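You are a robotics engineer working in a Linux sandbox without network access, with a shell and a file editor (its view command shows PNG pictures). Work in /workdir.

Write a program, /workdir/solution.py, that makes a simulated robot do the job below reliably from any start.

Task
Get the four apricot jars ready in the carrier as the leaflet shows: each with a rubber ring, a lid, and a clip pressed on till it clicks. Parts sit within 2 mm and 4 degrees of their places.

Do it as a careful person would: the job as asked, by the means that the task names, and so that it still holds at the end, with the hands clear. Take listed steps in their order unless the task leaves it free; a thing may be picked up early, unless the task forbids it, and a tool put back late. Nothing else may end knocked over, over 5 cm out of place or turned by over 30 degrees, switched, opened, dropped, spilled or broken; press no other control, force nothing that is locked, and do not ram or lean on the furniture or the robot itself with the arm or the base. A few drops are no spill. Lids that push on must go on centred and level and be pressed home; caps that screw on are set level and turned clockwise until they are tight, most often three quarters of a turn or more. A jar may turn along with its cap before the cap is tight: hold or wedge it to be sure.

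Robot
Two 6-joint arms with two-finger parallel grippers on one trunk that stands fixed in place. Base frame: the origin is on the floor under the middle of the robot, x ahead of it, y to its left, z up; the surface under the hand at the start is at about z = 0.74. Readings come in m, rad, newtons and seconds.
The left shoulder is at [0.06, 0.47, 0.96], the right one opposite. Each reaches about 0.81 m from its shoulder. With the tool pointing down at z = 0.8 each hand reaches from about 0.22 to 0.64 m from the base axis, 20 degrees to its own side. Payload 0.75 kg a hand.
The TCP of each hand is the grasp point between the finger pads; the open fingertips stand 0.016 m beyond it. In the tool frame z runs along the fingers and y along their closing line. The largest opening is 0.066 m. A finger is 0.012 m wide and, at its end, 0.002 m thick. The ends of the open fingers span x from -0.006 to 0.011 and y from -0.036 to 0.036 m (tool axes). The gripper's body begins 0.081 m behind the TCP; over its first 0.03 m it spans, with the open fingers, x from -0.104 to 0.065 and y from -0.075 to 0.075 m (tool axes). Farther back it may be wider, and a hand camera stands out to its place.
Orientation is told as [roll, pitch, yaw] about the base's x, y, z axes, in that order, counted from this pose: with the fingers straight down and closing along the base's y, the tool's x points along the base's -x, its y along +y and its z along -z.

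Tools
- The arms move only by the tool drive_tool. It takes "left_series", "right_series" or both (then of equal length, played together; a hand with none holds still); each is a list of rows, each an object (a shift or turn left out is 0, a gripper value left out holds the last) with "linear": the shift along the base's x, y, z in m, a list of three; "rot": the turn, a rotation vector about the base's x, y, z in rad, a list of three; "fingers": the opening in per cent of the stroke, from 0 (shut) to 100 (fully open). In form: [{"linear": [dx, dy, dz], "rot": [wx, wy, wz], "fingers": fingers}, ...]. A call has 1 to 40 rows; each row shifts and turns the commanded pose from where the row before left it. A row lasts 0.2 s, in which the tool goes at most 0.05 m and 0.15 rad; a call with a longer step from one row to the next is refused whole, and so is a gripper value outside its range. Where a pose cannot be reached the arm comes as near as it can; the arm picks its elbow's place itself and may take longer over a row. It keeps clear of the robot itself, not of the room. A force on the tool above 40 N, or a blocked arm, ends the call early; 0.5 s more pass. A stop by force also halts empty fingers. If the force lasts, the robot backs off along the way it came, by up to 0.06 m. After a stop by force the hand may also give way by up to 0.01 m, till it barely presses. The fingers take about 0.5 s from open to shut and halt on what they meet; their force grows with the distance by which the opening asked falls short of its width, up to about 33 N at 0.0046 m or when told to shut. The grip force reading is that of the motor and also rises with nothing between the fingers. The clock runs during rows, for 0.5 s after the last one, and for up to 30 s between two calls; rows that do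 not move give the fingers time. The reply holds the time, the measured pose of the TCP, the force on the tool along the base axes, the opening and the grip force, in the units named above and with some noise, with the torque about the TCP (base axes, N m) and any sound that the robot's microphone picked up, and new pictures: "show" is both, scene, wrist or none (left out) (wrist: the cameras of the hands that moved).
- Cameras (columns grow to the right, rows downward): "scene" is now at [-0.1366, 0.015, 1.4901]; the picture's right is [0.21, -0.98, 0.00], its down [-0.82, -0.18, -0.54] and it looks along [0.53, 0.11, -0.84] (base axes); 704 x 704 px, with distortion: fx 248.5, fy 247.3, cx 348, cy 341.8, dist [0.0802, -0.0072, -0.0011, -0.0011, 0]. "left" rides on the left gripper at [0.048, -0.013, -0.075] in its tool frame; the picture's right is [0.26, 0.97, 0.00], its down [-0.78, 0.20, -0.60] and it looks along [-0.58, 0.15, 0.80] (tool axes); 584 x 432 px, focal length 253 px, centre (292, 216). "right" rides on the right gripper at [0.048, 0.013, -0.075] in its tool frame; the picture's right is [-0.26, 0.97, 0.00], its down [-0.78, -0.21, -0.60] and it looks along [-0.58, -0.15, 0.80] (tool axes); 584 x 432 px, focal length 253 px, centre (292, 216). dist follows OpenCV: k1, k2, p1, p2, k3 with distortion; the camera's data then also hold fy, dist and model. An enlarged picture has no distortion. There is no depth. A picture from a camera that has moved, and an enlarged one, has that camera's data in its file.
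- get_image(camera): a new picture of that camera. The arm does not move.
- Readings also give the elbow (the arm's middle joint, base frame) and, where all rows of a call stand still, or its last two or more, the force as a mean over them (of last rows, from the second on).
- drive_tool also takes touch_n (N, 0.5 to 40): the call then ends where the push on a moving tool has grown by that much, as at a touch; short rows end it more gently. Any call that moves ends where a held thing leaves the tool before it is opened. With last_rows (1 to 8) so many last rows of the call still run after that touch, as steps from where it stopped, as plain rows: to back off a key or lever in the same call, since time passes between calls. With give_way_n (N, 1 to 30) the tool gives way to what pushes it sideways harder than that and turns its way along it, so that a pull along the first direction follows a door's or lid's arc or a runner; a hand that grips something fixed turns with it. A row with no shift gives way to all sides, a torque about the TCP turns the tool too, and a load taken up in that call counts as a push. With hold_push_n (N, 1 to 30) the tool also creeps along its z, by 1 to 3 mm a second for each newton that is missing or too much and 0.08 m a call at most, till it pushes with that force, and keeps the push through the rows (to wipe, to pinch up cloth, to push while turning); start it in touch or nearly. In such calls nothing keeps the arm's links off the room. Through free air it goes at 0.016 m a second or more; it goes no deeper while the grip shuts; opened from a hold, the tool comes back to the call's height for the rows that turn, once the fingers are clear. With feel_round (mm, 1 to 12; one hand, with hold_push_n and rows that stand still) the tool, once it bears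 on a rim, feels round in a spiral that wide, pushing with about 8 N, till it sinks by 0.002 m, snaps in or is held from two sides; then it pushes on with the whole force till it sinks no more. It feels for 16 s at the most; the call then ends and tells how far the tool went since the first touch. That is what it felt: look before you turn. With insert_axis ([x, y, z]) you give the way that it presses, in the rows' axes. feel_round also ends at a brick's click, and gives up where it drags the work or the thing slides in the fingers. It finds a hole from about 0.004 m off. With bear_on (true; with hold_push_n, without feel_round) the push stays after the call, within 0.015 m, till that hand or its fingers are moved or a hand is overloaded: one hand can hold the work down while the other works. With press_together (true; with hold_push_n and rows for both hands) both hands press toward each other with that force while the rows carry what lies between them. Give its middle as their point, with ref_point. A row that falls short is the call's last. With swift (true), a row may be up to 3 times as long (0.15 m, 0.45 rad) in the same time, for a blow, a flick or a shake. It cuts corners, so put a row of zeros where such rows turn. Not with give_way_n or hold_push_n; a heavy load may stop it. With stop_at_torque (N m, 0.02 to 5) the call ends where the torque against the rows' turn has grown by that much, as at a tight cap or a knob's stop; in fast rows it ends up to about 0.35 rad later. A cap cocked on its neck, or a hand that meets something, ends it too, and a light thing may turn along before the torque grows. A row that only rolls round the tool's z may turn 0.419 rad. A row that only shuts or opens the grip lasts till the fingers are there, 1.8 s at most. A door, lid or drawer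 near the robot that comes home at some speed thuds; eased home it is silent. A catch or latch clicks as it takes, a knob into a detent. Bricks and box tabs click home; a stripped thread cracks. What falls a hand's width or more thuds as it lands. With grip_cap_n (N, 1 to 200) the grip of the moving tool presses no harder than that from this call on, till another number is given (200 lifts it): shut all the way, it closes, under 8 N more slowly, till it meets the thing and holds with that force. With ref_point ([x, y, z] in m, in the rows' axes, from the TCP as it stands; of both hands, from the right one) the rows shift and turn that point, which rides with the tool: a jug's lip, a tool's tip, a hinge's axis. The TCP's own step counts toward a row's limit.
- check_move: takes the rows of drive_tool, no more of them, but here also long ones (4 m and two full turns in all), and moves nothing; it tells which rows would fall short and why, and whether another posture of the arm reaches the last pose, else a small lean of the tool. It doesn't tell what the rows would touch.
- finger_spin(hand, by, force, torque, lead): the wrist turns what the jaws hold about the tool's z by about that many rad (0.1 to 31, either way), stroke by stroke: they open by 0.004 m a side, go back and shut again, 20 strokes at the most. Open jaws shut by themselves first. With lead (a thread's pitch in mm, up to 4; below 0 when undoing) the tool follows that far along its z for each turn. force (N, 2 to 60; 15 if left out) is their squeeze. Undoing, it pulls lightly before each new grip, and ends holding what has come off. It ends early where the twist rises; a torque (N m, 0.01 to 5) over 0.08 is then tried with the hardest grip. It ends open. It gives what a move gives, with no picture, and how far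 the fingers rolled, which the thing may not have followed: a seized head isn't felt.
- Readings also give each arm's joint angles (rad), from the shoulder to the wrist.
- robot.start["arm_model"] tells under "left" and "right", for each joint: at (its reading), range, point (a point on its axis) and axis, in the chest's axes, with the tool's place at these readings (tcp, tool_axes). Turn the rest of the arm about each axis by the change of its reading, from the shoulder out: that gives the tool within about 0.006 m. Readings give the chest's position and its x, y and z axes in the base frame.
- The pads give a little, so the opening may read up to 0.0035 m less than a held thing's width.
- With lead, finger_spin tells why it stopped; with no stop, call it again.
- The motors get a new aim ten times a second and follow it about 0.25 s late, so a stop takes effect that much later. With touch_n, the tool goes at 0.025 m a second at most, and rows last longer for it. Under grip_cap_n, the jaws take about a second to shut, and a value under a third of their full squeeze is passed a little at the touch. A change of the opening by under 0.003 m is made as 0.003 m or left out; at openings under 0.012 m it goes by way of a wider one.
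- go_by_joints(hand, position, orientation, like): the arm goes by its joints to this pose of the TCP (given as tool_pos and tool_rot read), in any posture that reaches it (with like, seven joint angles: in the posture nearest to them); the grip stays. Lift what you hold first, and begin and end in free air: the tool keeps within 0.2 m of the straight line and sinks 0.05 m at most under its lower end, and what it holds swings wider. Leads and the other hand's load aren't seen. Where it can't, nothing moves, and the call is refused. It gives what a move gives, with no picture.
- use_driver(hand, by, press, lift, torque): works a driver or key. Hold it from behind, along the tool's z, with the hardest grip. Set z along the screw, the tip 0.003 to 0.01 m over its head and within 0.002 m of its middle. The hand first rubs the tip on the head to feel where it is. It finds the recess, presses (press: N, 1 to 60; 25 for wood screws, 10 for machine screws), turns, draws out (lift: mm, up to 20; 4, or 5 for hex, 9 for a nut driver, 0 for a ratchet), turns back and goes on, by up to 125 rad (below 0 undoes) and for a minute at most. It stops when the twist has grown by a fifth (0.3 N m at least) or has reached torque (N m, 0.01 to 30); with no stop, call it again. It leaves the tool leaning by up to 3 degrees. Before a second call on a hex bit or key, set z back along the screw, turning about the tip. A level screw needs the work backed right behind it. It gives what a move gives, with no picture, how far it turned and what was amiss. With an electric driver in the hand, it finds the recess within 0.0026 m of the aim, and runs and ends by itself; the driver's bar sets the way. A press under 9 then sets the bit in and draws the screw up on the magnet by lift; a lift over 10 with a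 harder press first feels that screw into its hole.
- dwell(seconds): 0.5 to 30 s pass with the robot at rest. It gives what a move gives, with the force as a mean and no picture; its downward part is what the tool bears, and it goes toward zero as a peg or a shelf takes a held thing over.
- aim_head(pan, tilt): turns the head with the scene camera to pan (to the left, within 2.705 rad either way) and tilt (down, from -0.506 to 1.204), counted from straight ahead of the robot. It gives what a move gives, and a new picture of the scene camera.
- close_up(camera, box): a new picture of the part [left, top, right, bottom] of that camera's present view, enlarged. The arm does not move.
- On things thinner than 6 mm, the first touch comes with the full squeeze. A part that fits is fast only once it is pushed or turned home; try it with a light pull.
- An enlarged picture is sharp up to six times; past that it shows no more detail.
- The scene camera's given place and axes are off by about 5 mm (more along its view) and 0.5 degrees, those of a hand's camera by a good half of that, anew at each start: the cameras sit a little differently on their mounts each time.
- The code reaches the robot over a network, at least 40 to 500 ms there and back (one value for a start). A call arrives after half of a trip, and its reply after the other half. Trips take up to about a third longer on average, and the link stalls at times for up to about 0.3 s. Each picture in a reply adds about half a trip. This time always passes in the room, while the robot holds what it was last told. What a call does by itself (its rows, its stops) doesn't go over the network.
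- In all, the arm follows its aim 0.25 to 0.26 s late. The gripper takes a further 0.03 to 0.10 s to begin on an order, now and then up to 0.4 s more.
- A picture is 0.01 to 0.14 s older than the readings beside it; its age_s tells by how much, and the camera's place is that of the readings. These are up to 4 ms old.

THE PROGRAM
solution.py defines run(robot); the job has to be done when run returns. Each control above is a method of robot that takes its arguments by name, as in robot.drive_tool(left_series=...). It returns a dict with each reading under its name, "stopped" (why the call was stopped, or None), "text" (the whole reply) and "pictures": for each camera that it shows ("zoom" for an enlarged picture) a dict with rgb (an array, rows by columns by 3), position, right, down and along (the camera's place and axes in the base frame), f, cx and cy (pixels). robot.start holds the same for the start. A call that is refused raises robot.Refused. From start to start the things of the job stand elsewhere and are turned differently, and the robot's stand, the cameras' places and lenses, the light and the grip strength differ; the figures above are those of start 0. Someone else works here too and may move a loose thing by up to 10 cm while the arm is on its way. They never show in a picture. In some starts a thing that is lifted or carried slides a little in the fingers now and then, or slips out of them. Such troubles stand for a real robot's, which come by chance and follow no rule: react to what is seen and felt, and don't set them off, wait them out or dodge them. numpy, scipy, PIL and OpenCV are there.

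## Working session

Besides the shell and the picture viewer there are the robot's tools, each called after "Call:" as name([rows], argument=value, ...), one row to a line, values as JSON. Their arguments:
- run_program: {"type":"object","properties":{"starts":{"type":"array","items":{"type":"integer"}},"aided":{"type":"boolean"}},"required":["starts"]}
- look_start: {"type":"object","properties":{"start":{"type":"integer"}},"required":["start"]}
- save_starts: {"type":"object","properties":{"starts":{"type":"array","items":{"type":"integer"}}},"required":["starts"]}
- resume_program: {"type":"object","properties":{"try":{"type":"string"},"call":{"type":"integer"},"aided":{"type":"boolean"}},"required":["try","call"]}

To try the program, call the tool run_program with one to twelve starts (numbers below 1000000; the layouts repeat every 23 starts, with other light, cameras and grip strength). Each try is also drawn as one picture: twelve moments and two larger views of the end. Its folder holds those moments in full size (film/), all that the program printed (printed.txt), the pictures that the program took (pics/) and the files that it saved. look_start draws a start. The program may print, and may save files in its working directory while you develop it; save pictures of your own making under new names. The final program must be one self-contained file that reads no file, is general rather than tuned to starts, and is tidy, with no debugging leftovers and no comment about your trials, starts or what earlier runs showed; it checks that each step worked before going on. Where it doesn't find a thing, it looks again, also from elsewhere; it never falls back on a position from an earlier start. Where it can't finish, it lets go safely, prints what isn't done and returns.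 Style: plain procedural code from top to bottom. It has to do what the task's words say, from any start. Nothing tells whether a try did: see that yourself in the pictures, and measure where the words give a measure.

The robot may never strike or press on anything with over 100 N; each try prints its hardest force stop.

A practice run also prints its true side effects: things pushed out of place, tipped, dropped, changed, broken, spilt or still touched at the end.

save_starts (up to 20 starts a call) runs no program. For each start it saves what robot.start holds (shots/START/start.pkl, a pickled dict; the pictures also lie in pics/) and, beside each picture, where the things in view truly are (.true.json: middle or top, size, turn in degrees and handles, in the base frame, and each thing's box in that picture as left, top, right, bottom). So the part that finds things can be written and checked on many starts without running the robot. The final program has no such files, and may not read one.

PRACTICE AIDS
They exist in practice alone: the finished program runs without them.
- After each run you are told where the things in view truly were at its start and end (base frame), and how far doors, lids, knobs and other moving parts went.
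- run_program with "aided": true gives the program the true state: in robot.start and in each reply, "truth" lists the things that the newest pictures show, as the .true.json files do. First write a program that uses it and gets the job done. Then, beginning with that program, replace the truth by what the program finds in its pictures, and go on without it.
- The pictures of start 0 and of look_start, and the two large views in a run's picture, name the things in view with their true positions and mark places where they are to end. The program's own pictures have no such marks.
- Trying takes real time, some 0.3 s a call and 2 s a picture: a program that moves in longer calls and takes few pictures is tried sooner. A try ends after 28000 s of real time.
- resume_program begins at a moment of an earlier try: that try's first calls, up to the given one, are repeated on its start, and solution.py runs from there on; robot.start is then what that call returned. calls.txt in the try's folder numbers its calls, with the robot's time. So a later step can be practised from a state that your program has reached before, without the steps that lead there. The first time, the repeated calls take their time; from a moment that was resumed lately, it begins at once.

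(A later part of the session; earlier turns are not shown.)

View /tmp/a.png

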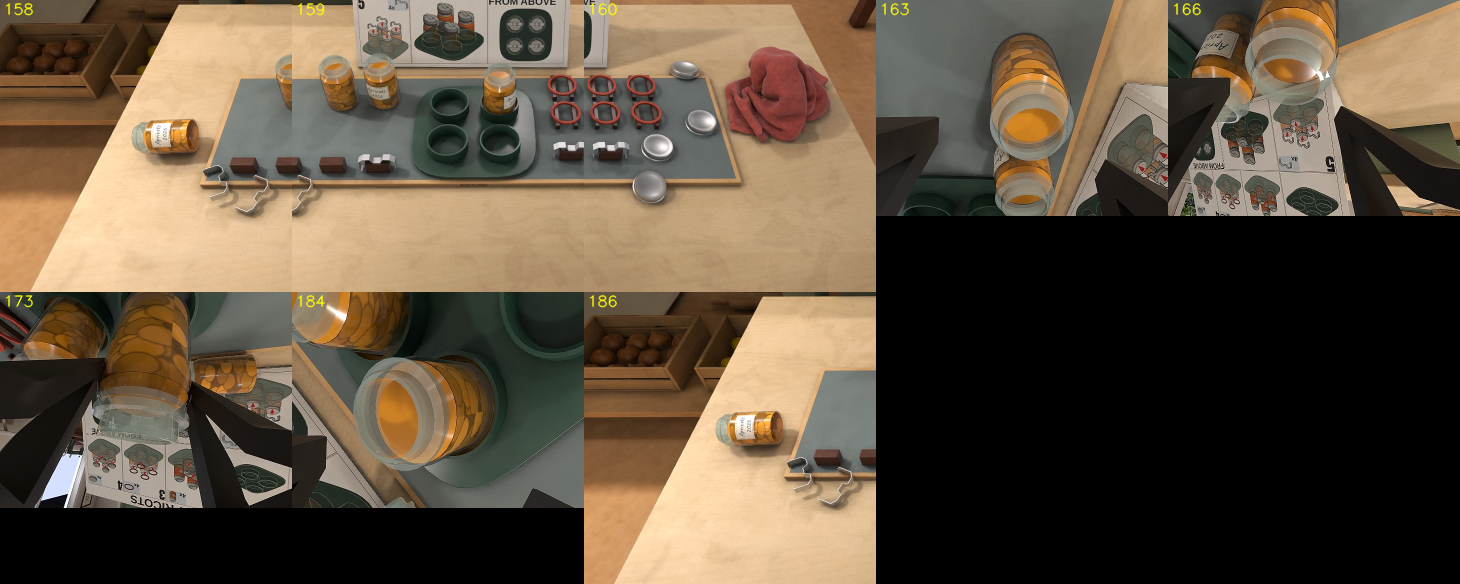

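```bash
cd /workdir && cp -r src src_v6 && bash dev/mk.sh full.py y1.py && cat src/h_plan.py src/c_motion.py
```

```text
# ---------------------------------------------------------------- choosing grips
#
# A grip is the tool's pose in a part's frame. It comes in as many versions as the part has turns about its
# axis that change nothing. A part that no grip takes from where it lies to its seat goes by way of the table.

PAD = np.array([0.0035, 0, 0.009])
TIP_CORNERS = np.array([[FINGER[0, 1], 0, FINGER[0, 0]], [FINGER[0, 2], 0, FINGER[0, 0]]])
RING_WALL = np.array([0, -(RING_INNER + RING_OUTER) / 2, 0])
NARROW = 0.016
HOP_COST, HAUL_COST = 3.0, 5.0


def new_grip(tool, width, cost=0.0, seats=True):
    return {"tool": tool, "width": width, "opening": STROKE if width > NARROW else NARROW, "cost": cost, "seats": seats}


def pad_grip(point, azimuth, tilt):
    return leaning(point, azimuth, tilt) @ shift(*-PAD)


def tip_grip(point, tilt, roll=0.0):
    """A grip with the lowest corner of the fingertips at the height of a point, and about over it."""
    tool = leaning(point, 0, tilt, roll)
    corners = carry(tool, TIP_CORNERS)
    low, lead = corners[corners[:, 2].argmin()], 0.6 * min(1, abs(tilt) / (30 * DEG))
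    return shift(point[0] - lead * low[0] - (1 - lead) * corners[:, 0].mean(), 0, point[2] - low[2]) @ tool


def clip_grip(point, tilt):
    """A grip with the pads across the clip's length, and with the fingertips short of its far rim."""
    tool, side = pad_grip(point, np.pi / 2, tilt), np.sign(np.sin(tilt))
    beyond = (side * carry(tool, TIP_CORNERS)[:, 1]).max() - CLIP_HALF_WIDTH + 0.0008
    return shift(0, -side * max(0, beyond) * (abs(np.sin(tilt)) > 0.4), 0) @ tool


def facet_grip(facet, aside, side, tilt, short):
    """A pinch from one of the clip's rims, to one side of a facet's middle, with the fingertips drawn back a little."""
    along = facet[-1] - facet[1]
    return (shift(*facet.mean(0)) @ spin(1, np.arctan2(along[0], along[2])) @ shift(0, -side * short, aside)
            @ clip_grip(0 * Z, side * tilt))


ALL_ROUND = np.r_[-165:181:15, 38, 52, 128, 142, -38, -52, -128, -142] * DEG
LEANS = np.array([-38, -28, -15, 0, 12, 22, 30, 37, 43, 48, 53]) * DEG
GRIPS = {
    "jar": [new_grip(pad_grip(height * Z, 0, tilt), 2 * JAR_RADIUS, cost)
            for height, cost in ((0.06, 0), (0.045, 0.3), (0.026, 1)) for tilt in ALL_ROUND]
    + [new_grip(pad_grip(0.045 * Z, 0, side * tilt * DEG) @ shift(0, 0, -0.003), 2 * JAR_RADIUS, 4, False)
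       for side in (-1, 1) for tilt in (60, 75, 90, 105, 120)],
    "ring": [new_grip(tip_grip(RING_WALL - (RING_HALF - 0.0003) * Z, tilt * np.cos(roll), roll),
                      RING_OUTER - RING_INNER) for tilt in LEANS for roll in (0, np.pi)]
    + [new_grip(shift(*RING_WALL) @ ON_SIDE @ pad_grip(0 * Z, azimuth, tilt * DEG), 2 * RING_HALF, 2, False)
       for azimuth in (0, np.pi) for tilt in (-40, -20, 0, 20, 40)],
    "lid": [new_grip(tip_grip(0.0025 * Z, tilt), 0.053) for tilt in LEANS]
    + [new_grip(shift(0, 0, LID_HEIGHT) @ UPSIDE_DOWN @ tip_grip(0.0025 * Z, tilt), 2 * LID_BRIM, 2, False)
       for tilt in np.r_[LEANS, 58 * DEG]],
    "clip": [new_grip(clip_grip(-0.006 * Z, tilt), 0.061) for tilt in ALL_ROUND]
    + [new_grip(facet_grip(CLIP_FACETS[facet], aside, side, tilt * DEG, short), 0, cost + 200 * short, False)
       for facet, aside, cost in ((1, 0, 2.5), (2, 0.0015, 4.5), (8, -0.0015, 4.5), (9, 0, 2.5))
       for side in (-1, 1) for tilt in (70, 90, 110) for short in (0, 0.005)],
}
SPINS = {"jar": turns(24), "ring": turns(24), "lid": turns(24), "clip": turns(2)}

# How a part lies when it is put on the table in between. A ring or a lid that is let go at a lean falls flat.
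STOPOVER_LIES = {"jar": np.vstack([turns(1), turns(12) @ ON_SIDE]), "ring": turns(1), "lid": turns(1),
                 "clip": np.vstack([turns(18) @ ON_SIDE, turns(3, np.pi) @ UPSIDE_DOWN])}
TOPPLING_LIES = turns(12) @ spin(1, 66 * DEG)


def ring_over(height, forward):
    """A ring over its seat, with its wall at a height over the lip, and its far side dipped."""
    dipped = shift(*RING_WALL) @ spin(0, -8 * DEG) @ shift(*-RING_WALL)
    return shift(0, forward, JAR_HEIGHT - FLANGE_TOP + height) @ dipped


# The poses, counted from its seat, by which each kind of part goes on.
WAYS_ON = {"jar": shift(0, 0, [0.032, 0.008, 0.0015]),
           "ring": np.array([ring_over(0.016, 0.002), ring_over(0.008, 0.001), ring_over(0.003, -0.0003)]),
           "lid": shift(0, 0, [0.02, 0.009, 0.001]),
           "clip": shift(0, 0, [0.031, 0.013, 0.002])}


def levelled(kind, pose):
    """A round part's pose, turned about its axis until its x axis is level."""
    return pose if kind == "clip" or abs(pose[2, 2]) > 0.9999 else pose @ spin(2, np.arctan2(-pose[2, 0], pose[2, 1]))


def tool_costs(arm, relief, tools, opening, weight, overload=np.inf):
    """What speaks against each tool pose: the arm's posture and load, the hand's lean and the want of room."""
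    costs = np.full(len(tools), np.inf)
    at = np.flatnonzero((tools[:, 2, 2] < -0.25) & (np.abs(tools[:, 2, 1]) < 0.75))
    if len(at):
        q = joints_for(arm, tools[at])
        excess = shoulder_torque(arm["hand"], q, weight) - SHOULDER_LIMIT
        costs[at] = (posture_costs(q) + 3 * (1 + tools[at, 2, 2]) ** 2
                     + np.interp(np.abs(tools[at, 2, 1]), (0, 0.25, 0.45, 0.5, 0.75), (0, 0.5, 1.6, 15, 20))
                     + np.where(joint_room(joints_for(arm, shift(0, 0, 0.035) @ tools[at])) > 0, 0, np.inf)
                     + np.where(excess > 0, overload + 3 * excess, 0))
        at = at[np.isfinite(costs[at])]
    if len(at):
        cramped = clearance(relief, tools[at], hand_body(opening)) <= -0.0012
        costs[at] += np.where(cramped, [np.inf, 2.5, 0.6, 0], 0).sum(1)
    return costs


def easiest(s, tools, opening, weight=0.0, costs=0.0):
    """The arm and the tool pose, out of many, against which the least speaks."""
    relief = relief_of(s)
    costs = costs + np.array([tool_costs(s[hand], relief, tools, opening, weight, HAUL_COST) for hand in HANDS])
    if np.isinf(costs.min()):
        raise Mishap("neither hand reaches there")
    hand, which = np.unravel_index(costs.argmin(), costs.shape)
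    return s[HANDS[hand]], tools[which]


def grip_costs(s, relief, kind, pose, way=np.eye(4), overload=np.inf):
    """The cost of each version of each grip for each arm, on a part at a pose."""
    grips, model = GRIPS[kind], KINDS[kind]
    tools = (levelled(kind, pose) @ SPINS[kind] @ way)[None] @ np.array([grip["tool"] for grip in grips])[:, None]
    costs = np.full((len(HANDS), *tools.shape[:2]), np.inf)
    for opening in {grip["opening"] for grip in grips}:
        same = [grip["opening"] == opening for grip in grips]
        for k, hand in enumerate(HANDS):
            some = tool_costs(s[hand], relief, tools[same].reshape(-1, 4, 4), opening, model["weight"], overload)
            costs[k, same] = some.reshape(-1, tools.shape[1])
    overhang = np.linalg.norm((carry(tools, PAD[None]) - carry(pose, model["centre"]))[..., 0, :2], axis=-1)
    return costs + 30 * model["weight"] * overhang + np.array([grip["cost"] for grip in grips])[:, None] / 2


def stopovers(s, relief, kind, lies):
    """Poses on free parts of the table in which a part can be put down."""
    model, patch = KINDS[kind], np.multiply.outer((0, 0.025, 0.045), spokes(16))
    spots = [spot for spot in s["spots"] if relief[cells_of(spot + patch)].max() < table_height(s) + 0.001]
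    lies = lies @ shift(*-model["centre"])
    lies = shift(0, 0, -carry(lies, model["body"])[..., 2].min(1)) @ lies
    return [shift(*spot) @ lie for spot in spots[:6] for lie in lies]


def start_costs(s, thing):
    """The cost of each grip on a thing as it lies. One that seems sunk into the table is taken to lie on it."""
    sunk = max(0, table_height(s) - body_of(thing)[:, 2].min())
    pose = shift(0, 0, sunk) @ thing["pose"]
    return grip_costs(s, relief_of(s, thing), thing["kind"], pose, overload=HAUL_COST) + thing["failed"]


def plan_hop(s, things, pocket):
    """The first move of the cheapest way to bring one of some things of a kind to its seat; None if there is no way."""
    kind, relief = things[0]["kind"], relief_of(s, things[0] if len(things) == 1 else None)
    goals = [seat_pose(s, kind, pocket)]
    ends = grip_costs(s, relief, kind, goals[0], WAYS_ON[kind][-1]).min(2)[None]
    ends[..., [not grip["seats"] for grip in GRIPS[kind]]] = np.inf
    starts = np.array([start_costs(s, thing) for thing in things])
    onward = np.zeros(1)
    if (starts.min(3) + ends).min() > HOP_COST + 1:
        goals += stopovers(s, relief, kind, STOPOVER_LIES[kind])
        if kind in ("ring", "lid") and all(thing["pose"][2, 2] < 0.7 for thing in things):
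            goals += [shift(0, 0, 0.015) @ goal for goal in stopovers(s, relief, kind, TOPPLING_LIES)]
        ends = np.concatenate([ends, *[grip_costs(s, relief, kind, goal).min(2)[None] for goal in goals[1:]]])
        hops = (ends[:, None] + ends[None]).min((2, 3)) + HOP_COST
        onward = np.r_[0, np.full(len(goals) - 1, np.inf)]
        for _ in range(3):
            onward = np.minimum(onward, (hops + onward).min(1))
    totals = starts.min(3)[:, None] + ends + onward[:, None, None]
    thing, goal, hand, grip = np.unravel_index(totals.argmin(), totals.shape)
    if np.isinf(totals.min()):
        return None
    version = starts[thing, hand, grip].argmin()
    tool = levelled(kind, things[thing]["pose"]) @ SPINS[kind][version] @ GRIPS[kind][grip]["tool"]
    return {"thing": things[thing], "arm": s[HANDS[hand]], "grip": GRIPS[kind][grip], "tool": tool, "goal": goals[goal],
            "pocket": pocket if goal == 0 else None, "choice": (hand, grip, version), "cost": totals.min()}


def plan_pinch(s, pocket, parts):
    """A grip on a jar's flange that pushes its ring and its lid, which are just as wide, flush with it.

    The fingers keep off a clip's legs. Among equal grips, each try takes another one.
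    """
    jar = seated(s, "jar", pocket)
    offsets = np.array([carry(part["pose"], 0.012 * Z)[0] - centre_of(jar) for part in parts]) * [1, 1, 0]
    pinches = np.array([tip_grip((FLANGE_TOP - 0.006) * Z, tilt) for tilt in LEANS])
    tools = (shift(*jar["pose"][:3, 3] + offsets[-1] / 3) @ SPINS["jar"][:, None] @ pinches).reshape(-1, 4, 4)
    costs = np.abs(np.cross(tools[:, None, :3, 1], offsets)[..., 2]).max(1) / 0.0004
    costs += s["chance"].random(len(SPINS["jar"])).repeat(len(pinches))
    if parts[-1]["kind"] == "clip":
        costs[np.abs(tools[:, :3, 1] @ parts[-1]["pose"][:3, 0]) > np.cos(41 * DEG)] = np.inf
    arm, tool = easiest(s, tools, STROKE, KINDS["jar"]["weight"], costs)
    return {"thing": jar, "arm": arm, "grip": new_grip(inv(jar["pose"]) @ tool, 2 * FLANGE_RADIUS), "tool": tool,
            "goal": jar["pose"], "choice": None}

# ---------------------------------------------------------------- motion
#
# The joints give under the arm's weight and stick by friction, so every move aims off for both. What
# is still missed goes into the arm's trim.

SAG = np.array([0, 0.039, 0.027, 0.09, 0.06, 0])
STICK = np.array([0.0024, 0, 0.0055, 0.002, 0.003, 0.002])
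STICK_BY_LOAD = np.array([0, 0.03, 0, 0, 0, 0])
STIFFNESS = np.array([75, 270, 210, 45, 110, 10])
LEAST_STEP = np.array([0.0005, 0.0005, 0.001, 0.002, 0.002, 0.004])


class Mishap(Exception):
    """A step did not go as planned."""


def command(s, name, **arguments):
    """Calls the robot and takes its readings over."""
    try:
        reply = getattr(s["robot"], name)(**arguments)
    except s["robot"].Refused as refusal:
        raise Mishap("%s was refused: %s" % (name, refusal))
    take_readings(s, reply)
    s["heard"] += reply.get("heard") or ""
    return reply


def take_readings(s, reply):
    """The joint readings are coarse, so they are sharpened with the reading of the tool's place."""
    for hand in HANDS:
        if hand + "_tool_pos" in reply:
            q = np.delete(reply[hand + "_joint angles"], 2) * JOINT_SIGNS[hand]
            place, slope = jacobian(lambda x: links(hand, x)[1][:3, 3], q)
            miss = np.array(reply[hand + "_tool_pos"]) - place
            s[hand].update(q=q + slope.T @ np.linalg.solve(slope @ slope.T + 0.03 * np.eye(3), miss),
                           opening=reply[hand + "_opening"], force=np.array(reply[hand + "_wrist_force"]))


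def tool_now(arm):
    return tool_at(arm, arm["q"])


def resting_aim(arm, q):
    """The aim at which the joints rest at q with no help from friction, and how far friction holds them."""
    tools = links(arm["hand"], q + np.vstack([np.zeros(6), 1e-5 * np.eye(6)]))[1]
    heights = carry(tools, np.array([[-0.04, 0, -0.11], arm["push_at"]]))[..., 2]
    own, outer = (heights[0] - heights[1:]).T / 1e-5
    return q - SAG * own + arm["push"] * outer / STIFFNESS + arm["trim"], STICK + STICK_BY_LOAD * np.abs(own)


def burden(arm):
    return KINDS[arm["load"]["kind"]]["weight"] if arm["load"] else 0.0


def rows_along(arm, aims, pace):
    """Rows that take the commanded pose through joint aims, on straight lines in joint space.

    A shoulder that is near its limit is only raised slowly.
    """
    rows = []
    for start, end in zip(aims, aims[1:]):
        strained = shoulder_torque(arm["hand"], np.array([start, end]), burden(arm)).max() > SHOULDER_LIMIT - 1
        speed = min(pace, 0.33) if strained and end[1] < start[1] else pace
        count = max(1, int(np.ceil(np.abs(end - start).max() / (0.16 * speed))))
        while True:
            poses = links(arm["hand"], np.linspace(start, end, count + 1))[1]
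            steps = np.array([gap(a, b) for a, b in zip(poses, poses[1:])])
            over = max(np.linalg.norm(steps[:, :3], axis=1).max() / (0.045 * speed),
                       np.linalg.norm(steps[:, 3:], axis=1).max() / (0.145 * min(1, 1.5 * speed)))
            if over <= 1:
                break
            count = int(np.ceil(count * over))
        rows += [{"linear": step[:3].tolist(), "rot": step[3:].tolist()} for step in steps]
    return rows


def regain_aim(s, arm):
    """Makes the commanded pose known, by giving the arm's own place as a goal. Sums of rows drift over time."""
    aim = resting_aim(arm, arm["q"])[0]
    tool = links(arm["hand"], aim)[1]
    command(s, "go_by_joints", hand=arm["hand"], position=tool[:3, 3].tolist(),
            orientation=Rotation.from_matrix((tool @ DOWN)[:3, :3]).as_euler("xyz").tolist(),
            like=np.insert(aim * JOINT_SIGNS[arm["hand"]], 2, 0).tolist())
    arm["aim"] = aim


def drive(s, arm, aims, pace=1.0, fingers=None):
    """Sends joint aims as rows. A stop or a shortfall is a mishap."""
    rows = rows_along(arm, [arm["aim"], *aims], pace)
    if fingers is not None:
        rows[0]["fingers"] = per_cent(fingers)
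    for first in range(0, len(rows), 40):
        reply = command(s, "drive_tool", **{arm["hand"] + "_series": rows[first:first + 40]})
        if reply["stopped"] or "out of reach" in reply["text"]:
            arm.update(aim=arm["q"], push=min(arm["push"], 0))
            regain_aim(s, arm)
            raise Mishap(reply["stopped"] or "the %s arm fell short" % arm["hand"])
    arm["aim"] = aims[-1]


def aims_for(arm, path):
    """The aims that lead through joint readings. Friction is taken up first, so that all joints start together."""
    aims, before, sense = [], arm["q"], np.zeros(6)
    for q in path:
        earlier, sense = sense, np.clip((q - before) / LEAST_STEP, -1, 1)
        for point in [before] * int(sense.any() and np.abs(sense - earlier).max() > 0.9) + [q]:
            rest, stick = resting_aim(arm, point)
            aims.append(rest + stick * sense)
        before = q
    return aims


def move(s, arm, path, pace=1.0, fingers=None):
    """Moves through joint readings. The aim is eased back at the end, so that the arm does not creep."""
    aims = aims_for(arm, path)
    drive(s, arm, aims + [aims[-1], resting_aim(arm, path[-1])[0]], pace, fingers)
    arm["trim"] = np.clip(arm["trim"] + 0.35 * np.clip(path[-1] - arm["q"], -0.01, 0.01), -0.025, 0.025)


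def glide(s, arm, tool):
    """Moves the tool slowly to a pose, on a straight line."""
    start = tool_now(arm)
    way = gap(start, tool)
    count = int(max(np.linalg.norm(way[:3]) / 0.014, np.linalg.norm(way[3:]) / 0.1)) + 1
    move(s, arm, joints_for(arm, np.array([nudged(start, way * k / count) for k in range(1, count + 1)])), 0.4)


def land(s, arm, tool, point, across, upright):
    """Brings the hand down to a pose; True once a point of the tool's frame is near enough to its place.

    Every move ends a little differently, so the hand hops up and comes down again until it has hit the place.
    """
    glide(s, arm, tool)
    over, goal = joints_for(arm, shift(0, 0, [0.004, 0]) @ tool)
    for leeway in np.r_[np.linspace(1, 2.5, 12), 3.5, 5]:
        miss = carry(tool_now(arm), point)[0] - carry(tool, point)[0]
        if np.hypot(*miss[:2]) < leeway * across and abs(miss[2]) < leeway * upright:
            note("landed", "%.1f" % leeway, mm(miss), quiet=leeway < 1.6)
            return True
        if miss[2] > 0.007:
            break
        move(s, arm, [over, over, goal], 0.4)
    note("NOT LANDED", mm(miss), last(arm))
    return False


def relax(s, arm):
    """Stops pressing on, or bearing, what the hand holds."""
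    arm["push"] = 0.0
    drive(s, arm, [resting_aim(arm, arm["q"])[0]] * 2, 0.2)


def per_cent(opening):
    return float(np.clip(100 * opening / STROKE, 0, 100))


def set_fingers(s, arm, opening):
    rows = [{"fingers": per_cent(opening)}, {"linear": [0, 0, 0]}]
    command(s, "drive_tool", **{arm["hand"] + "_series": rows})
```

Call:
run_program(starts=[95,92,93,98], aided=true)

```text
start 95: the program ran to its end; ended at 2043 s after 1048 calls; force stops 0; side effects: none; picture: runs/044_start95/film.png
truly, at the start (base frame, m): jar carrier middle [0.54, 0.025, 0.764], turned -90.0 degrees; apricot jar middle [0.614, 0.271, 0.798], turned 31.0 degrees; rubber ring middle [0.645, -0.14, 0.761], turned -90.0 degrees; tin lid middle [0.698, -0.31, 0.752], turned 109.0 degrees; apricot jar middle [0.644, 0.359, 0.798], turned 103.0 degrees; rubber ring middle [0.645, -0.215, 0.761], turned -90.0 degrees; tin lid middle [0.416, -0.2, 0.752], turned 23.0 degrees; apricot jar middle [0.525, 0.225, 0.798], turned -90.0 degrees; rubber ring middle [0.573, -0.14, 0.761], turned -90.0 degrees; tin lid middle [0.555, -0.313, 0.754], turned 61.0 degrees; apricot jar middle [0.513, 0.479, 0.768], turned 3.0 degrees; rubber ring middle [0.573, -0.215, 0.761], turned -90.0 degrees; tin lid middle [0.497, -0.225, 0.754], turned -90.0 degrees; spring clip middle [0.455, 0.185, 0.767], turned -90.0 degrees; spring clip middle [0.402, 0.31, 0.751], turned -23.0 degrees; spring clip middle [0.426, 0.375, 0.755], turned 25.0 degrees
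truly, at the end (base frame, m): jar carrier middle [0.54, 0.025, 0.764], turned -90.0 degrees; apricot jar middle [0.495, -0.02, 0.806], turned 17.0 degrees; tin lid middle [0.585, 0.071, 0.854], turned 170.0 degrees; apricot jar middle [0.585, 0.07, 0.806], turned 103.0 degrees; tin lid middle [0.584, -0.02, 0.854], turned -126.0 degrees; apricot jar middle [0.585, -0.019, 0.806], turned 136.0 degrees; tin lid middle [0.495, 0.07, 0.854], turned -161.0 degrees; apricot jar middle [0.495, 0.07, 0.806], turned 145.0 degrees; tin lid middle [0.495, -0.02, 0.854], turned 179.0 degrees; spring clip middle [0.585, 0.07, 0.854], turned -91.0 degrees; spring clip middle [0.495, 0.07, 0.854], turned 90.0 degrees; spring clip middle [0.495, -0.02, 0.854], turned 90.0 degrees; spring clip middle [0.585, -0.019, 0.854], turned -90.0 degrees
LEFT: [] mends 19 tries 19
calls 1048 pictures 231 real 2393 s cpu 101 s rss 432 MB

start 92: the program ran to its end; ended at 1714 s after 907 calls; force stops 0; side effects: none; picture: runs/044_start92/film.png
truly, at the start (base frame, m): jar carrier middle [0.54, 0.025, 0.764], turned -90.0 degrees; apricot jar middle [0.615, 0.225, 0.798], turned -90.0 degrees; rubber ring middle [0.645, -0.14, 0.761], turned -90.0 degrees; tin lid middle [0.694, -0.31, 0.752], turned 29.0 degrees; apricot jar middle [0.622, 0.485, 0.768], turned -4.0 degrees; rubber ring middle [0.645, -0.215, 0.761], turned -90.0 degrees; tin lid middle [0.573, -0.305, 0.754], turned -90.0 degrees; apricot jar middle [0.525, 0.225, 0.798], turned -90.0 degrees; rubber ring middle [0.573, -0.14, 0.761], turned -90.0 degrees; tin lid middle [0.497, -0.305, 0.754], turned -90.0 degrees; apricot jar middle [0.521, 0.347, 0.798], turned -167.0 degrees;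 rubber ring middle [0.573, -0.215, 0.761], turned -90.0 degrees; tin lid middle [0.497, -0.225, 0.754], turned -90.0 degrees; spring clip middle [0.42, 0.176, 0.753], turned -91.0 degrees; spring clip middle [0.455, 0.26, 0.767], turned -90.0 degrees; spring clip middle [0.439, 0.386, 0.755], turned -113.0 degrees
truly, at the end (base frame, m): jar carrier middle [0.54, 0.025, 0.764], turned -90.0 degrees; apricot jar middle [0.495, -0.021, 0.806], turned -75.0 degrees; tin lid middle [0.585, -0.02, 0.854], turned 88.0 degrees; apricot jar middle [0.495, 0.071, 0.806], turned -65.0 degrees; tin lid middle [0.495, -0.02, 0.854], turned -15.0 degrees; apricot jar middle [0.585, 0.07, 0.806], turned -29.0 degrees; tin lid middle [0.586, 0.069, 0.854], turned -133.0 degrees; apricot jar middle [0.585, -0.02, 0.806], turned 134.0 degrees; tin lid middle [0.495, 0.071, 0.854], turned -152.0 degrees; spring clip middle [0.495, 0.071, 0.854], turned 89.0 degrees; spring clip middle [0.585, 0.07, 0.854], turned 90.0 degrees; spring clip middle [0.495, -0.021, 0.854], turned 90.0 degrees; spring clip middle [0.585, -0.02, 0.854], turned 90.0 degrees
LEFT: [] mends 10 tries 19
calls 907 pictures 199 real 2026 s cpu 93 s rss 430 MB

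start 93: the program ran to its end; ended at 2122 s after 1006 calls; force stops 0; side effects: none; picture: runs/044_start93/film.png
truly, at the start (base frame, m): jar carrier middle [0.54, -0.025, 0.764], turned -90.0 degrees; apricot jar middle [0.768, 0.247, 0.768], turned -98.0 degrees; rubber ring middle [0.645, -0.19, 0.761], turned -90.0 degrees; tin lid middle [0.656, -0.366, 0.754], turned 5.0 degrees; apricot jar middle [0.546, 0.191, 0.798], turned -89.0 degrees; rubber ring middle [0.645, -0.265, 0.761], turned -90.0 degrees; tin lid middle [0.573, -0.355, 0.754], turned -90.0 degrees; apricot jar middle [0.653, 0.353, 0.798], turned -47.0 degrees; rubber ring middle [0.573, -0.19, 0.761], turned -90.0 degrees; tin lid middle [0.478, -0.388, 0.754], turned 75.0 degrees; apricot jar middle [0.522, 0.285, 0.798], turned -136.0 degrees; rubber ring middle [0.573, -0.265, 0.761], turned -90.0 degrees; tin lid middle [0.477, -0.241, 0.754], turned -12.0 degrees; spring clip middle [0.455, 0.135, 0.767], turned -90.0 degrees; spring clip middle [0.405, 0.31, 0.746], turned -84.0 degrees; spring clip middle [0.455, 0.285, 0.767], turned -90.0 degrees
truly, at the end (base frame, m): jar carrier middle [0.54, -0.025, 0.764], turned -90.0 degrees; apricot jar middle [0.495, 0.021, 0.806], turned -79.0 degrees; rubber ring middle [0.495, 0.021, 0.847], turned -24.0 degrees; tin lid middle [0.585, -0.07, 0.854], turned 49.0 degrees; apricot jar middle [0.585, -0.07, 0.806], turned -148.0 degrees; tin lid middle [0.496, -0.07, 0.854], turned -75.0 degrees; apricot jar middle [0.495, -0.07, 0.806], turned -137.0 degrees; rubber ring middle [0.584, -0.07, 0.847], turned -136.0 degrees; tin lid middle [0.586, 0.02, 0.854], turned 15.0 degrees; apricot jar middle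 [0.585, 0.02, 0.806], turned 144.0 degrees; rubber ring middle [0.495, -0.07, 0.847], turned 133.0 degrees; tin lid middle [0.495, 0.021, 0.854], turned -119.0 degrees; spring clip middle [0.585, 0.02, 0.854], turned -90.0 degrees; spring clip middle [0.585, -0.07, 0.854], turned 90.0 degrees; spring clip middle [0.495, -0.07, 0.854], turned 89.0 degrees; spring clip middle [0.495, 0.021, 0.854], turned 89.0 degrees
LEFT: [] mends 13 tries 22
calls 1006 pictures 226 real 2388 s cpu 116 s rss 435 MB

start 98: the program ran to its end; ended at 1874 s after 940 calls; force stops 0; side effects: none; picture: runs/044_start98/film.png
truly, at the start (base frame, m): jar carrier middle [0.54, 0.025, 0.764], turned -90.0 degrees; apricot jar middle [0.612, 0.236, 0.798], turned -2.0 degrees; rubber ring middle [0.645, -0.14, 0.761], turned -90.0 degrees; tin lid middle [0.692, -0.298, 0.753], turned -84.0 degrees; apricot jar middle [0.657, 0.36, 0.798], turned 112.0 degrees; rubber ring middle [0.645, -0.215, 0.761], turned -90.0 degrees; tin lid middle [0.573, -0.305, 0.754], turned -90.0 degrees; apricot jar middle [0.525, 0.225, 0.798], turned -90.0 degrees; rubber ring middle [0.573, -0.14, 0.761], turned -90.0 degrees; tin lid middle [0.497, -0.305, 0.754], turned -90.0 degrees; apricot jar middle [0.553, 0.348, 0.798], turned -104.0 degrees; rubber ring middle [0.573, -0.215, 0.761], turned -90.0 degrees; tin lid middle [0.44, -0.212, 0.754], turned -80.0 degrees; spring clip middle [0.455, 0.185, 0.767], turned -90.0 degrees; spring clip middle [0.455, 0.26, 0.767], turned -90.0 degrees; spring clip middle [0.486, 0.388, 0.755], turned -72.0 degrees
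truly, at the end (base frame, m): jar carrier middle [0.54, 0.025, 0.764], turned -90.0 degrees; apricot jar middle [0.586, 0.07, 0.806], turned 70.0 degrees; tin lid middle [0.585, -0.021, 0.854], turned -24.0 degrees; apricot jar middle [0.496, 0.071, 0.806], turned -24.0 degrees; rubber ring middle [0.495, -0.019, 0.847], turned -92.0 degrees; tin lid middle [0.586, 0.07, 0.854], turned -2.0 degrees; apricot jar middle [0.495, -0.019, 0.806], turned 120.0 degrees; tin lid middle [0.496, -0.019, 0.854], turned -3.0 degrees; apricot jar middle [0.585, -0.02, 0.806], turned 77.0 degrees; tin lid middle [0.496, 0.07, 0.854], turned -157.0 degrees; spring clip middle [0.496, 0.071, 0.854], turned -91.0 degrees; spring clip middle [0.586, 0.07, 0.854], turned 90.0 degrees; spring clip middle [0.495, -0.019, 0.854], turned 90.0 degrees; spring clip middle [0.585, -0.02, 0.854], turned 90.0 degrees
LEFT: [] mends 11 tries 19
calls 940 pictures 200 real 2166 s cpu 93 s rss 429 MB
```

```bash
cd /workdir && for r in 95 92 93 98; do echo == $r; grep -n "Setback\|NOT LANDED" runs/044_start$r/printed.txt | cut -c1-200; done; grep -n "PLAN jar" runs/044_start95/printed.txt | cut -c1-200; ls runs/044_start95 | head -5; cat dev/nt.sh; cat dev/pics.py
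```

```text
== 95
== 92
== 93
== 98
calls.txt
film
film.png
log.pkl
notes.txt
#!/bin/bash
# nt.sh run from to
awk -v a=${2:-0} -v b=${3:-99999} '{ if (match($0,/^\[[0-9]+\]/)) n=substr($0,2,RLENGTH-2)+0; if (n>=a && n<=b) print }' /workdir/runs/$1/notes.txt | grep -v "snapshot\|PRINT Trying again: stopped\|\] shut\|at goal" | sed 's/the force on the tool passed its limit at/F/; s/(the readings are from after the stop)//; s/; the commanded pose is now the measured one//' | cut -c1-${W:-150}
exec(open('/workdir/dev/lib.py').read())
run='/workdir/runs/'+sys.argv[1]; P=runpics(run); ims=[]
scale=float(os.environ.get('S',0.6)); cols=int(os.environ.get('C',4))
for a in sys.argv[2:]:
    lo,hi=(map(int,a.split('-'))) if '-' in a else (int(a),int(a))
    for n in sorted(P):
        if lo<=n<=hi:
            im=np.array(Image.open(P[n]).convert('RGB')); f=scale*584/im.shape[1]; im=cv2.resize(im,None,fx=f,fy=f,interpolation=cv2.INTER_AREA)
            cv2.putText(im,str(n),(3,14),0,0.5,(255,255,0),1,cv2.LINE_AA); ims.append(im)
sheet(ims,cols)
```

```bash
cd /workdir && cat src/f_scene.py
```

```text
# ---------------------------------------------------------------- the relief: how high things stand over the table

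RELIEF_CORNER, RELIEF_SIZE = np.array([0.1, -0.8]), np.array([600, 1070])
PLATFORM_EDGE = np.array([0.19, 0, 0.92])
MARGINS = (0.0015, 0.0045, 0.012, 0.027)
NEAR, WIDE = 2, 3


def cells_of(points):
    cells = ((points[..., :2] - RELIEF_CORNER) / CELL).astype(np.int32).clip(0, RELIEF_SIZE - 1)
    return cells[..., 0], cells[..., 1]


def heaped(heights, bodies):
    for points in bodies:
        np.maximum.at(heights, cells_of(points), points[:, 2].astype(np.float32))
    return heights


def table_height(s):
    return s["board"][2, 3] + TABLE


def body_of(thing):
    return carry(thing["pose"], KINDS[thing["kind"]]["body"])


def centre_of(thing):
    return carry(thing["pose"], KINDS[thing["kind"]]["centre"])[0]


def relief_of(s, without=None, floor=0.0):
    """The heights of all but one thing, widened by each of the margins."""
    heights = heaped(np.maximum(s["ground"], floor), [body_of(thing) for thing in s["things"] if thing is not without])
    discs = [cv2.getStructuringElement(cv2.MORPH_ELLIPSE, (2 * round(margin / CELL) + 1,) * 2) for margin in MARGINS]
    return np.stack([cv2.dilate(heights, disc) for disc in discs], -1)


def clearance(relief, poses, points):
    """How far a body stays above the relief at each pose, for each of the margins."""
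    parts = np.array_split(poses, 1 + len(poses) * len(points) // 100000)
    bodies = (carry(part, points) for part in parts)
    return np.vstack([(body[..., 2:] - relief[cells_of(body)]).min(1) for body in bodies])


def rested(s, thing, eye):
    """The thing's pose, slid along the line of sight until it rests on the ground."""
    way = unit(centre_of(thing) - eye)
    poses = shift(*np.outer(way, np.arange(-0.04, 0.0401, 0.001))) @ thing["pose"]
    free = clearance(s["ground"][..., None], poses, KINDS[thing["kind"]]["body"][::5])[:, 0] > -0.001
    return poses[np.flatnonzero(free)[-1]] if free.any() and not free[-1] else thing["pose"]


# ---------------------------------------------------------------- finding the board and what stands around it

TABLE_GUESS = 0.74
SURVEYED = np.array([[x, y, z] for x, z in ((-0.29, 0), (0.30, 0.06)) for y in (-0.52, 0.60)])


def plan_view(view, height):
    """A view laid flat at a height: the logarithms of red, green and blue, and the place of each relief cell."""
    places = np.stack(grid(*[low + (np.arange(0, size, 2) + 1) * CELL for low, size in zip(RELIEF_CORNER, RELIEF_SIZE)],
                           [height]), -1).reshape(*RELIEF_SIZE // 2, 3)
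    return *cv2.split(np.log(sample(view["image"], project(view, places)) + 5)), places


def turn_head(s, point):
    way = point - s["scene"]["pose"][:3, 3]
    picture = command(s, "aim_head", pan=float(np.arctan2(way[1], way[0])),
                      tilt=float(np.arctan2(-way[2], np.hypot(*way[:2]))))["pictures"]["scene"]
    s["scene"] = new_view(picture, stated_pose(picture))


def carrier_guess(s):
    """The middle of the dark green patch of the carrier's size that lies within the arms' reach."""
    red, green, blue, places = plan_view(s["scene"], TABLE_GUESS + 0.02)
    greenness = cv2.blur(np.clip(green - 0.75 * red - 0.25 * blue, 0, 0.4), (60, 60))
    greenness *= (np.abs(places[..., :2] - [0.52, 0]) < [0.28, 0.5]).all(-1)
    return places[np.unravel_index(greenness.argmax(), greenness.shape)] * [1, 1, 0] + (TABLE_GUESS - TABLE) * Z


def search_level(view, shape, pose, steps, cell):
    """The best of a grid of level shifts and turns of a pose."""
    x, y, yaw = grid(*[np.arange(-count, count + 1) * step for step, count in steps])
    poses = shift(*(pose[:3, 3] + np.c_[x, y, 0 * x]).T) @ spin(2, yaw) @ shift(*-pose[:3, 3]) @ pose
    return poses[score_poses(view, outline_in(view, shape, pose, 200), poses, cell).argmax()]


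def find_board(s):
    """Finds the board, and corrects the scene camera so that the board lies level in it."""
    for aim in ([0.55, 0, TABLE_GUESS], [0.55, 0.25, TABLE_GUESS], [0.55, -0.25, TABLE_GUESS]):
        turn_head(s, np.array(aim))
        board = shift(*carrier_guess(s))
        wide = scene_view(s, around(board[:3, 3], 0.44))
        board = search_level(wide, board_shape, board, [(0.007, 7), (0.007, 7), (2 * DEG, 8)], 4)
        board = search_level(wide, board_shape, board, [(0.002, 5), (0.002, 5), (0.5 * DEG, 5)], 2)
        spread = [0.01] * 3 + [0.02] * 3
        board = fit_pose([wide], board_shape, board, spread, (5, 4, 3, 2))[0]
        sharp = stitched_view(s, carry(board, SURVEYED))
        board, _, share, _ = fit_pose([sharp], board_shape, board, spread, (4, 3, 2, 1.5, 1.5))
        if share > 0.4:
            s["board"] = s["carrier"] = shift(*board[:3, 3]) @ spin(2, np.arctan2(board[1, 0], board[0, 0]))
            s["scene"]["pose"] = wide["pose"] = s["board"] @ inv(board) @ s["scene"]["pose"]
            s["leaflet"], s["cloth"] = find_leaflet(s, wide), find_cloth(s)
            s["last seen"] = s["board"][:3, 3]
            return lay_ground(s)
    raise Mishap("the carrier is not found")


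def find_leaflet(s, view):
    """The leaflet that leans behind the board."""
    pose = s["board"] @ shift(MAT_FAR + 0.04, 0, TABLE) @ spin(1, LEAFLET_LEAN)
    pose = search_level(view, leaflet_shape, pose, [(0.006, 6), (0.006, 25), (2 * DEG, 3)], 3)
    return fit_pose([view], leaflet_shape, pose, [0.01, 0.01, 0.0005, 0.002, 0.02, 0.05], (4, 3, 2, 1.5))[0]


def find_cloth(s):
    """Points on a heap over each large red patch on the table."""
    red, green, blue, places = plan_view(s["scene"], table_height(s))
    patch = ((red - green) - (green - blue) > 0.35).astype(np.uint8)
    patch = cv2.morphologyEx(cv2.morphologyEx(patch, cv2.MORPH_OPEN, np.ones((7, 7))), cv2.MORPH_CLOSE, np.ones((5, 5)))
    places[..., 2] += np.minimum(0.008 + 2.5 * CELL * cv2.distanceTransform(patch, cv2.DIST_L2, 3), 0.08)
    return places[patch > 0]


def lay_ground(s):
    table = np.full(RELIEF_SIZE, table_height(s), np.float32)
    table[:cells_of(PLATFORM_EDGE)[0]] = PLATFORM_EDGE[2]
    s["ground"] = heaped(table, [carry(s["board"], board_body()), carry(s["carrier"], carrier_body()),
                                 carry(s["leaflet"], leaflet_body()), s["cloth"]])


# ---------------------------------------------------------------- finding the parts

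LEAST_ACROSS = 0.33


def ways_to_lie(kind, height, fallen):
    """Stacks of poses about a part's centre, each with that centre's height when the part rests at a height.

    A part that has fallen may also lean on something, or lie on top of it.
    """
    model = KINDS[kind]
    ways = [(lies, height) for lies in model["lies"]]
    if fallen:
        ways += [(lies, height + over) for lies in model["lies"] for over in (0.015, 0.03)]
        ways += [(turns(24) @ spin(0, lean * DEG), height + 0.004) for lean in model["leans"]]
    ways = [(lies @ shift(*-model["centre"]), floor) for lies, floor in ways]
    return [(lies, floor - carry(lies[0], model["body"])[:, 2].min()) for lies, floor in ways]


def busy_tiles(maps, corners, side):
    """The first cells of the square tiles between some corners in and around which the maps show edges."""
    busy, before, after = maps.max(0) > 1.5 * UNSEEN_SCORE, side // 4, side * 5 // 4
    tiles = zip(*grid(*[range(int(low), int(high), side) for low, high in zip(corners.min(0), corners.max(0))]))
    return [np.array([x, y]) for x, y in tiles
            if busy[max(0, y - before):y + after, max(0, x - before):x + after].sum() > 0.7 * side]


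def sweep(view, kind, height, region, cell, fallen):
    """Slides a kind of part, in all the ways it may lie, over a region of a view; gives the likely poses."""
    shape, found = KINDS[kind]["shape"], []
    mixes, side = mixes_of(shape(Z)), max(8, round(0.09 * view["f"] / cell))
    pad = side + round(0.07 * pixels_per_metre(view, region.mean(0)) / cell)
    maps = np.where(view["hidden"][cell // 2::cell, cell // 2::cell], UNSEEN_SCORE, edge_maps(view, mixes, cell))
    tiles = busy_tiles(maps, np.clip(project(view, region), 0, view["size"]) / cell, side)
    maps = np.pad(maps, ((0, 0), (pad, pad), (pad, pad)), constant_values=UNSEEN_SCORE)
    windows = np.lib.stride_tricks.sliding_window_view(maps, (side, side), (1, 2))
    for lies, lift in ways_to_lie(kind, height, fallen):
        for tile in tiles:
            scores = []
            for pose in shift(*point_at(view, (tile + side // 2 + 0.5) * cell, lift)) @ lies:
                layer, *places = map_places(view, outline_in(view, shape, pose, 60), pose, mixes, cell)
                row, column = [np.clip(at + pad - side // 2, 0, n - 1) for at, n in zip(places, windows.shape[1:])]
                scores.append(windows[layer, row, column].sum(0, np.float32) / (255 * len(layer)))
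            best, which = np.max(scores, 0), np.argmax(scores, 0)
            for row, column in np.argwhere((best >= cv2.dilate(best, np.ones((7, 7)))) & (best > 0.36)):
                place = point_at(view, (tile + [column, row] + 0.5) * cell, lift)
                found.append((best[row, column], shift(*place) @ lies[which[row, column]]))
    found.sort(key=lambda item: -item[0])
    return [pose for _, pose in found[:2000] if coarse_merits(view, kind, pose, cell)[1] > LEAST_ACROSS]


def merit(view, kind, pose):
    """How clearly a view shows a part at a pose (0 to 1)."""
    view = cropped(view, carry(pose, KINDS[kind]["centre"])[0], KINDS[kind]["size"])
    outline = outline_in(view, KINDS[kind]["shape"], pose)
    _, _, offsets, shown = match_edges(view, outline, pose, 1.5)
    share = ((np.abs(offsets) < 0.9).sum() + UNSEEN_SCORE / 255 * (len(outline) - shown)) / len(outline)
    return (share + score_poses(view, outline, pose[None], 1)[0]) / 2


def coarse_merits(view, kind, pose, cell):
    """How well a part's edges lie on the picture's: all of them, and those that run across the most.

    The second number tells a part from a straight line, such as a rail or the board's border.
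    """
    outline = outline_in(view, KINDS[kind]["shape"], pose, 90)
    doubled = np.exp(2j * trace(view, outline, pose)[1])
    across = outline[(doubled / unit(doubled.sum(keepdims=True))).real < 0.2]
    return [score_poses(view, edges, pose[None], cell)[0] if 8 * len(edges) > len(outline) else 0
            for edges in (outline, across)]


def refined(view, kind, pose, slack=1.0, turn=0.08):
    """The pose nearby that suits the view best. A round part keeps its turn about its own axis."""
    model = KINDS[kind]
    pivot = carry(pose, model["centre"])[0]
    view = cropped(view, pivot, model["size"] + 0.01 * slack)
    cell = max(2, round(0.0015 * slack * pixels_per_metre(view, pivot)))
    spread = slack * np.array([0.002] * 3 + [turn] * 3)
    found = search_pose(view, model["shape"], pose, pivot, spread, sorted({cell, (cell + 1) // 2, 2, 1})[::-1])
    found = fit_pose([view], model["shape"], found, 2 * spread, (2, 1.5, 1.5))[0]
    back = inv(found) @ pose
    return found if kind == "clip" else found @ spin(2, np.arctan2(back[1, 0] - back[0, 1], back[0, 0] + back[1, 1]))


def new_thing(kind, pose, fallen):
    return {"kind": kind, "pose": pose, "fallen": fallen, "pocket": None, "clicked": False,
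            "failed": np.zeros((len(HANDS), len(GRIPS[kind]), len(SPINS[kind])))}


def overlap(thing, other):
    way = centre_of(thing) - centre_of(other)
    return np.hypot(*way[:2]) < (0.02 if thing["kind"] == "clip" else 0.045) and abs(way[2]) < 0.04


def buried(heights, thing):
    """Whether much of a thing would lie inside what stands that high."""
    points = body_of(thing)
    return (points[:, 2] < heights[cells_of(points)] - 0.03).mean() > 0.3


def surveyed(s, point):
    place = carry(inv(s["board"]), point)[0, :2]
    return (place > SURVEYED[0, :2]).all() and (place < SURVEYED[-1, :2] - [0, 0.035]).all()


def of_kind(s, kind):
    return [thing for thing in s["things"] if thing["kind"] == kind]


def discover(s, view, kind, region, cell, fallen=False):
    """Adds the missing parts of a kind that a view shows, the clearest first."""
    jars = heaped(np.zeros(RELIEF_SIZE, np.float32), [body_of(jar) for jar in of_kind(s, "jar")])
    guesses = sweep(view, kind, s["board"][2, 3], region, cell, fallen)
    guesses, tried = [pose for pose in guesses if surveyed(s, pose[:3, 3])][:600], []
    while len(of_kind(s, kind)) < len(POCKETS):
        rest = hiding(view, [body_of(thing)[::9] for thing in of_kind(s, kind)])
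        guesses.sort(key=lambda pose: -coarse_merits(rest, kind, pose, cell)[0])
        tried += [new_thing(kind, refined(view, kind, pose), fallen) for pose in guesses[:16]]
        taken = of_kind(s, kind) + [mirage for mirage in s["mirages"] if mirage["kind"] == kind]
        guesses = guesses[16:]
        tried = [thing for thing in tried if not (buried(jars, thing) or any(overlap(thing, other) for other in taken))
                 and coarse_merits(view, kind, thing["pose"], 1)[1] > LEAST_ACROSS]
        merits = [merit(screened(s, view, thing), kind, thing["pose"]) for thing in tried]
        if max(merits, default=0) < KINDS[kind]["least merit"]:
            break
        thing = tried.pop(np.argmax(merits))
        thing["pose"] = rested(s, thing, view["pose"][:3, 3])
        s["things"].append(thing)
        note("found", kind, where(s, thing), round(max(merits), 2), quiet=not s["tries"])


def stands_before(jar, subject, eye):
    """Whether an eye is on a jar's side of the plane that parts it from a subject. Its own parts do not count."""
    point, eye = carry(inv(jar["pose"]), np.array([centre_of(subject), eye]))
    outward = point - np.clip(point[2], 0, JAR_HEIGHT) * Z
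    return np.hypot(*(centre_of(jar) - centre_of(subject))[:2]) > 0.02 and (eye - point) @ outward < 0


def screened(s, view, subject=None):
    """The view with the jars that stand before a subject (or before the board) marked as hidden."""
    eye, axis = view["pose"][:3, 3], view["pose"][:3, 2]
    jars = [jar for jar in of_kind(s, "jar") if (centre_of(jar) - eye) @ axis > 0.06]
    return hiding(view, [body_of(jar)[::9] for jar in jars if subject is None or stands_before(jar, subject, eye)])


def followed(view, shape, pose, turn):
    """The pose of a flat thing that may have been pushed aside; the old one if the view does not show it."""
    found, _, share, _ = fit_pose([view], shape, pose, [0.01, 0.01, 1e-5, 1e-5, 1e-5, turn], (3, 2, 1.5))
    if share > 0.42:
        return found
    found = search_level(view, shape, pose, [(0.004, 27), (0.004, 27), (2 * DEG, 6)], 4)
    found, _, share, hits = fit_pose([view], shape, found, [0.01, 0.01, 1e-5, 1e-5, 1e-5, 0.03], (8, 6, 4, 3, 2, 1.5))
    note("SEARCHED", shape.__name__, share, hits, mm(gap(pose, found)))
    return found if share > 0.55 and hits > 30 else pose


def follow_board(s, view):
    """Takes it into account if the board, or the carrier on it, has been pushed aside."""
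    board = followed(view, board_shape, s["board"], 0.03)
    board = board if apart(s["board"], board, 0.1) > 0.0008 else s["board"]
    carrier = followed(view, carrier_shape, board @ inv(s["board"]) @ s["carrier"], 1e-5)
    note("board moved", mm(gap(s["board"], board)), "carrier", mm(gap(s["carrier"], carrier)), quiet=apart(s["carrier"], carrier) < 0.0005)
    for thing in s["things"]:
        step = board @ inv(s["board"]) if thing["pocket"] is None else carrier @ inv(s["carrier"])
        thing["pose"] = step @ thing["pose"]
    s["board"], s["carrier"] = board, carrier
    lay_ground(s)


def stack_on(s, pocket):
    """The parts that sit in a pocket, from the jar up."""
    return [thing for kind in KINDS for thing in of_kind(s, kind) if thing["pocket"] == pocket]


def seated(s, kind, pocket):
    return next((thing for thing in stack_on(s, pocket) if thing["kind"] == kind), None)


def seat_pose(s, kind, pocket):
    """Where a part is to sit: a jar in the middle of its pocket, any other part in the middle of what bears it."""
    pose = s["carrier"] @ shift(*POCKETS[pocket] + KINDS[kind]["seat"] * Z) @ spin(2, np.pi / 2)
    if kind != "jar":
        pose[:2, 3] = np.mean([seated(s, base, pocket)["pose"][:2, 3] for base in KINDS[kind]["bases"]], 0)
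    return pose


def over_pocket(s, thing, pocket):
    return np.hypot(*(centre_of(thing) - seat_pose(s, "jar", pocket)[:3, 3])[:2]) < 0.04


def open_stacks(s):
    """The pockets that hold a jar, and on which no loose part lies."""
    return [pocket for pocket in range(len(POCKETS)) if stack_on(s, pocket)
            and not any(thing["pocket"] is None and over_pocket(s, thing, pocket) for thing in s["things"])]


def shift_stack(s, pocket, step):
    for thing in stack_on(s, pocket):
        thing["pose"] = shift(*step[:2]) @ thing["pose"]


def fit_seated(view, kind, pose):
    """Fits a part that sits level at a known height; gives what fit_pose gives."""
    shape = potted_jar_shape if kind == "jar" else KINDS[kind]["shape"]
    spread = np.array([0.0015, 0.0015, 5e-5, 1e-4, 1e-4, 0.04 if kind == "clip" else 1e-4])
    cell = max(2, round(0.001 * pixels_per_metre(view, pose[:3, 3])))
    found = search_pose(view, shape, pose, pose[:3, 3], spread, (cell, (cell + 1) // 2, 1))
    return fit_pose([view], shape, found, 2 * spread, (2, 1.5, 1.5), pose)


def review_stack(s, view, pocket):
    """Checks the top part in a pocket and measures it, unless it is a lid, whose gleam misleads from afar.

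    The jar shows under a ring, and a clip that has clicked is centred on it.
    """
    jar, top = stack_on(s, pocket)[0], stack_on(s, pocket)[-1]
    view = cropped(screened(s, view, jar), centre_of(jar), 0.08)
    pose = fit_seated(view, top["kind"], seat_pose(s, top["kind"], pocket))[0]
    top["merit"] = merit(view, top["kind"], pose)
    if top["merit"] > top["least merit"] and top["kind"] != "lid":
        if top["kind"] == "ring":
            jar["pose"] = fit_seated(view, "jar", seat_pose(s, "jar", pocket))[0]
        if top["clicked"]:
            shift_stack(s, pocket, pose[:3, 3] - jar["pose"][:3, 3])
        top["pose"] = pose
    note("SEAT", pocket, "%.2f" % top["merit"], seat_note(s, top, pocket), quiet=top["merit"] > top["least merit"] and not fresh(top))


def free_spots(s, view):
    """Places on the table before the board where the view shows nothing, those between the arms first."""
    edges = edge_maps(view, [ANY], 2).max(0)
    spots = [np.array([s["board"][0, 3] - x, y, table_height(s)])
             for x in (0.18, 0.215) for y in np.arange(-0.28, 0.29, 0.07)]
    patch = np.multiply.outer(np.arange(0, 0.051, 0.002), spokes(100)).reshape(-1, 3)
    bare = [spot for spot in spots if (sample(edges, project(view, spot + patch)[None] / 2) > 100).mean() < 0.005]
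    return sorted(bare, key=lambda spot: abs(spot[1]))


def survey(s):
    """Brings the list of things up to date with the scene camera."""
    view = stitched_view(s, carry(s["board"], SURVEYED))
    stacks = [body_of(thing)[::9] for thing in s["things"] if thing["pocket"] is not None]
    follow_board(s, hiding(screened(s, view), stacks))
    for pocket in open_stacks(s):
        review_stack(s, view, pocket)
    s["spots"] = free_spots(s, view)
    carrier = [radius * spokes(16) + pocket + height * Z
               for radius, height in ((0.066, 0), (0.037, POCKET_DEPTH)) for pocket in POCKETS]
    view = hiding(view, [carry(s["leaflet"], LEAFLET_CORNERS), carry(s["carrier"], np.vstack(carrier))], 0.004)
    view = hiding(view, [s["cloth"] * [1, 1, 0] + table_height(s) * Z] * (len(s["cloth"]) > 0), 0.008)
    view = hiding(view, stacks)
    for kind, model in KINDS.items():
        for thing in of_kind(s, kind):
            pose = fit_pose([view], model["shape"], thing["pose"], [0.002] * 3 + [0.05] * 3, (4, 3, 2, 1.5))[0]
            open_view = screened(s, view, thing)
            covered = sample(open_view["hidden"], project(view, body_of(thing)[None, ::9]), cv2.INTER_NEAREST).mean()
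            if thing["pocket"] is None and covered < 0.5 and merit(open_view, kind, pose) < model["least merit"]:
                note("gone", kind, where(s, thing), merit(open_view, kind, pose))
                forget(s, thing)
        if len(of_kind(s, kind)) < len(POCKETS):
            discover(s, view, kind, carry(s["board"], SURVEYED), 2)
        view = hiding(view, [body_of(thing)[::9] for thing in of_kind(s, kind)])


def forget(s, thing):
    s["things"] = [other for other in s["things"] if other is not thing]
```

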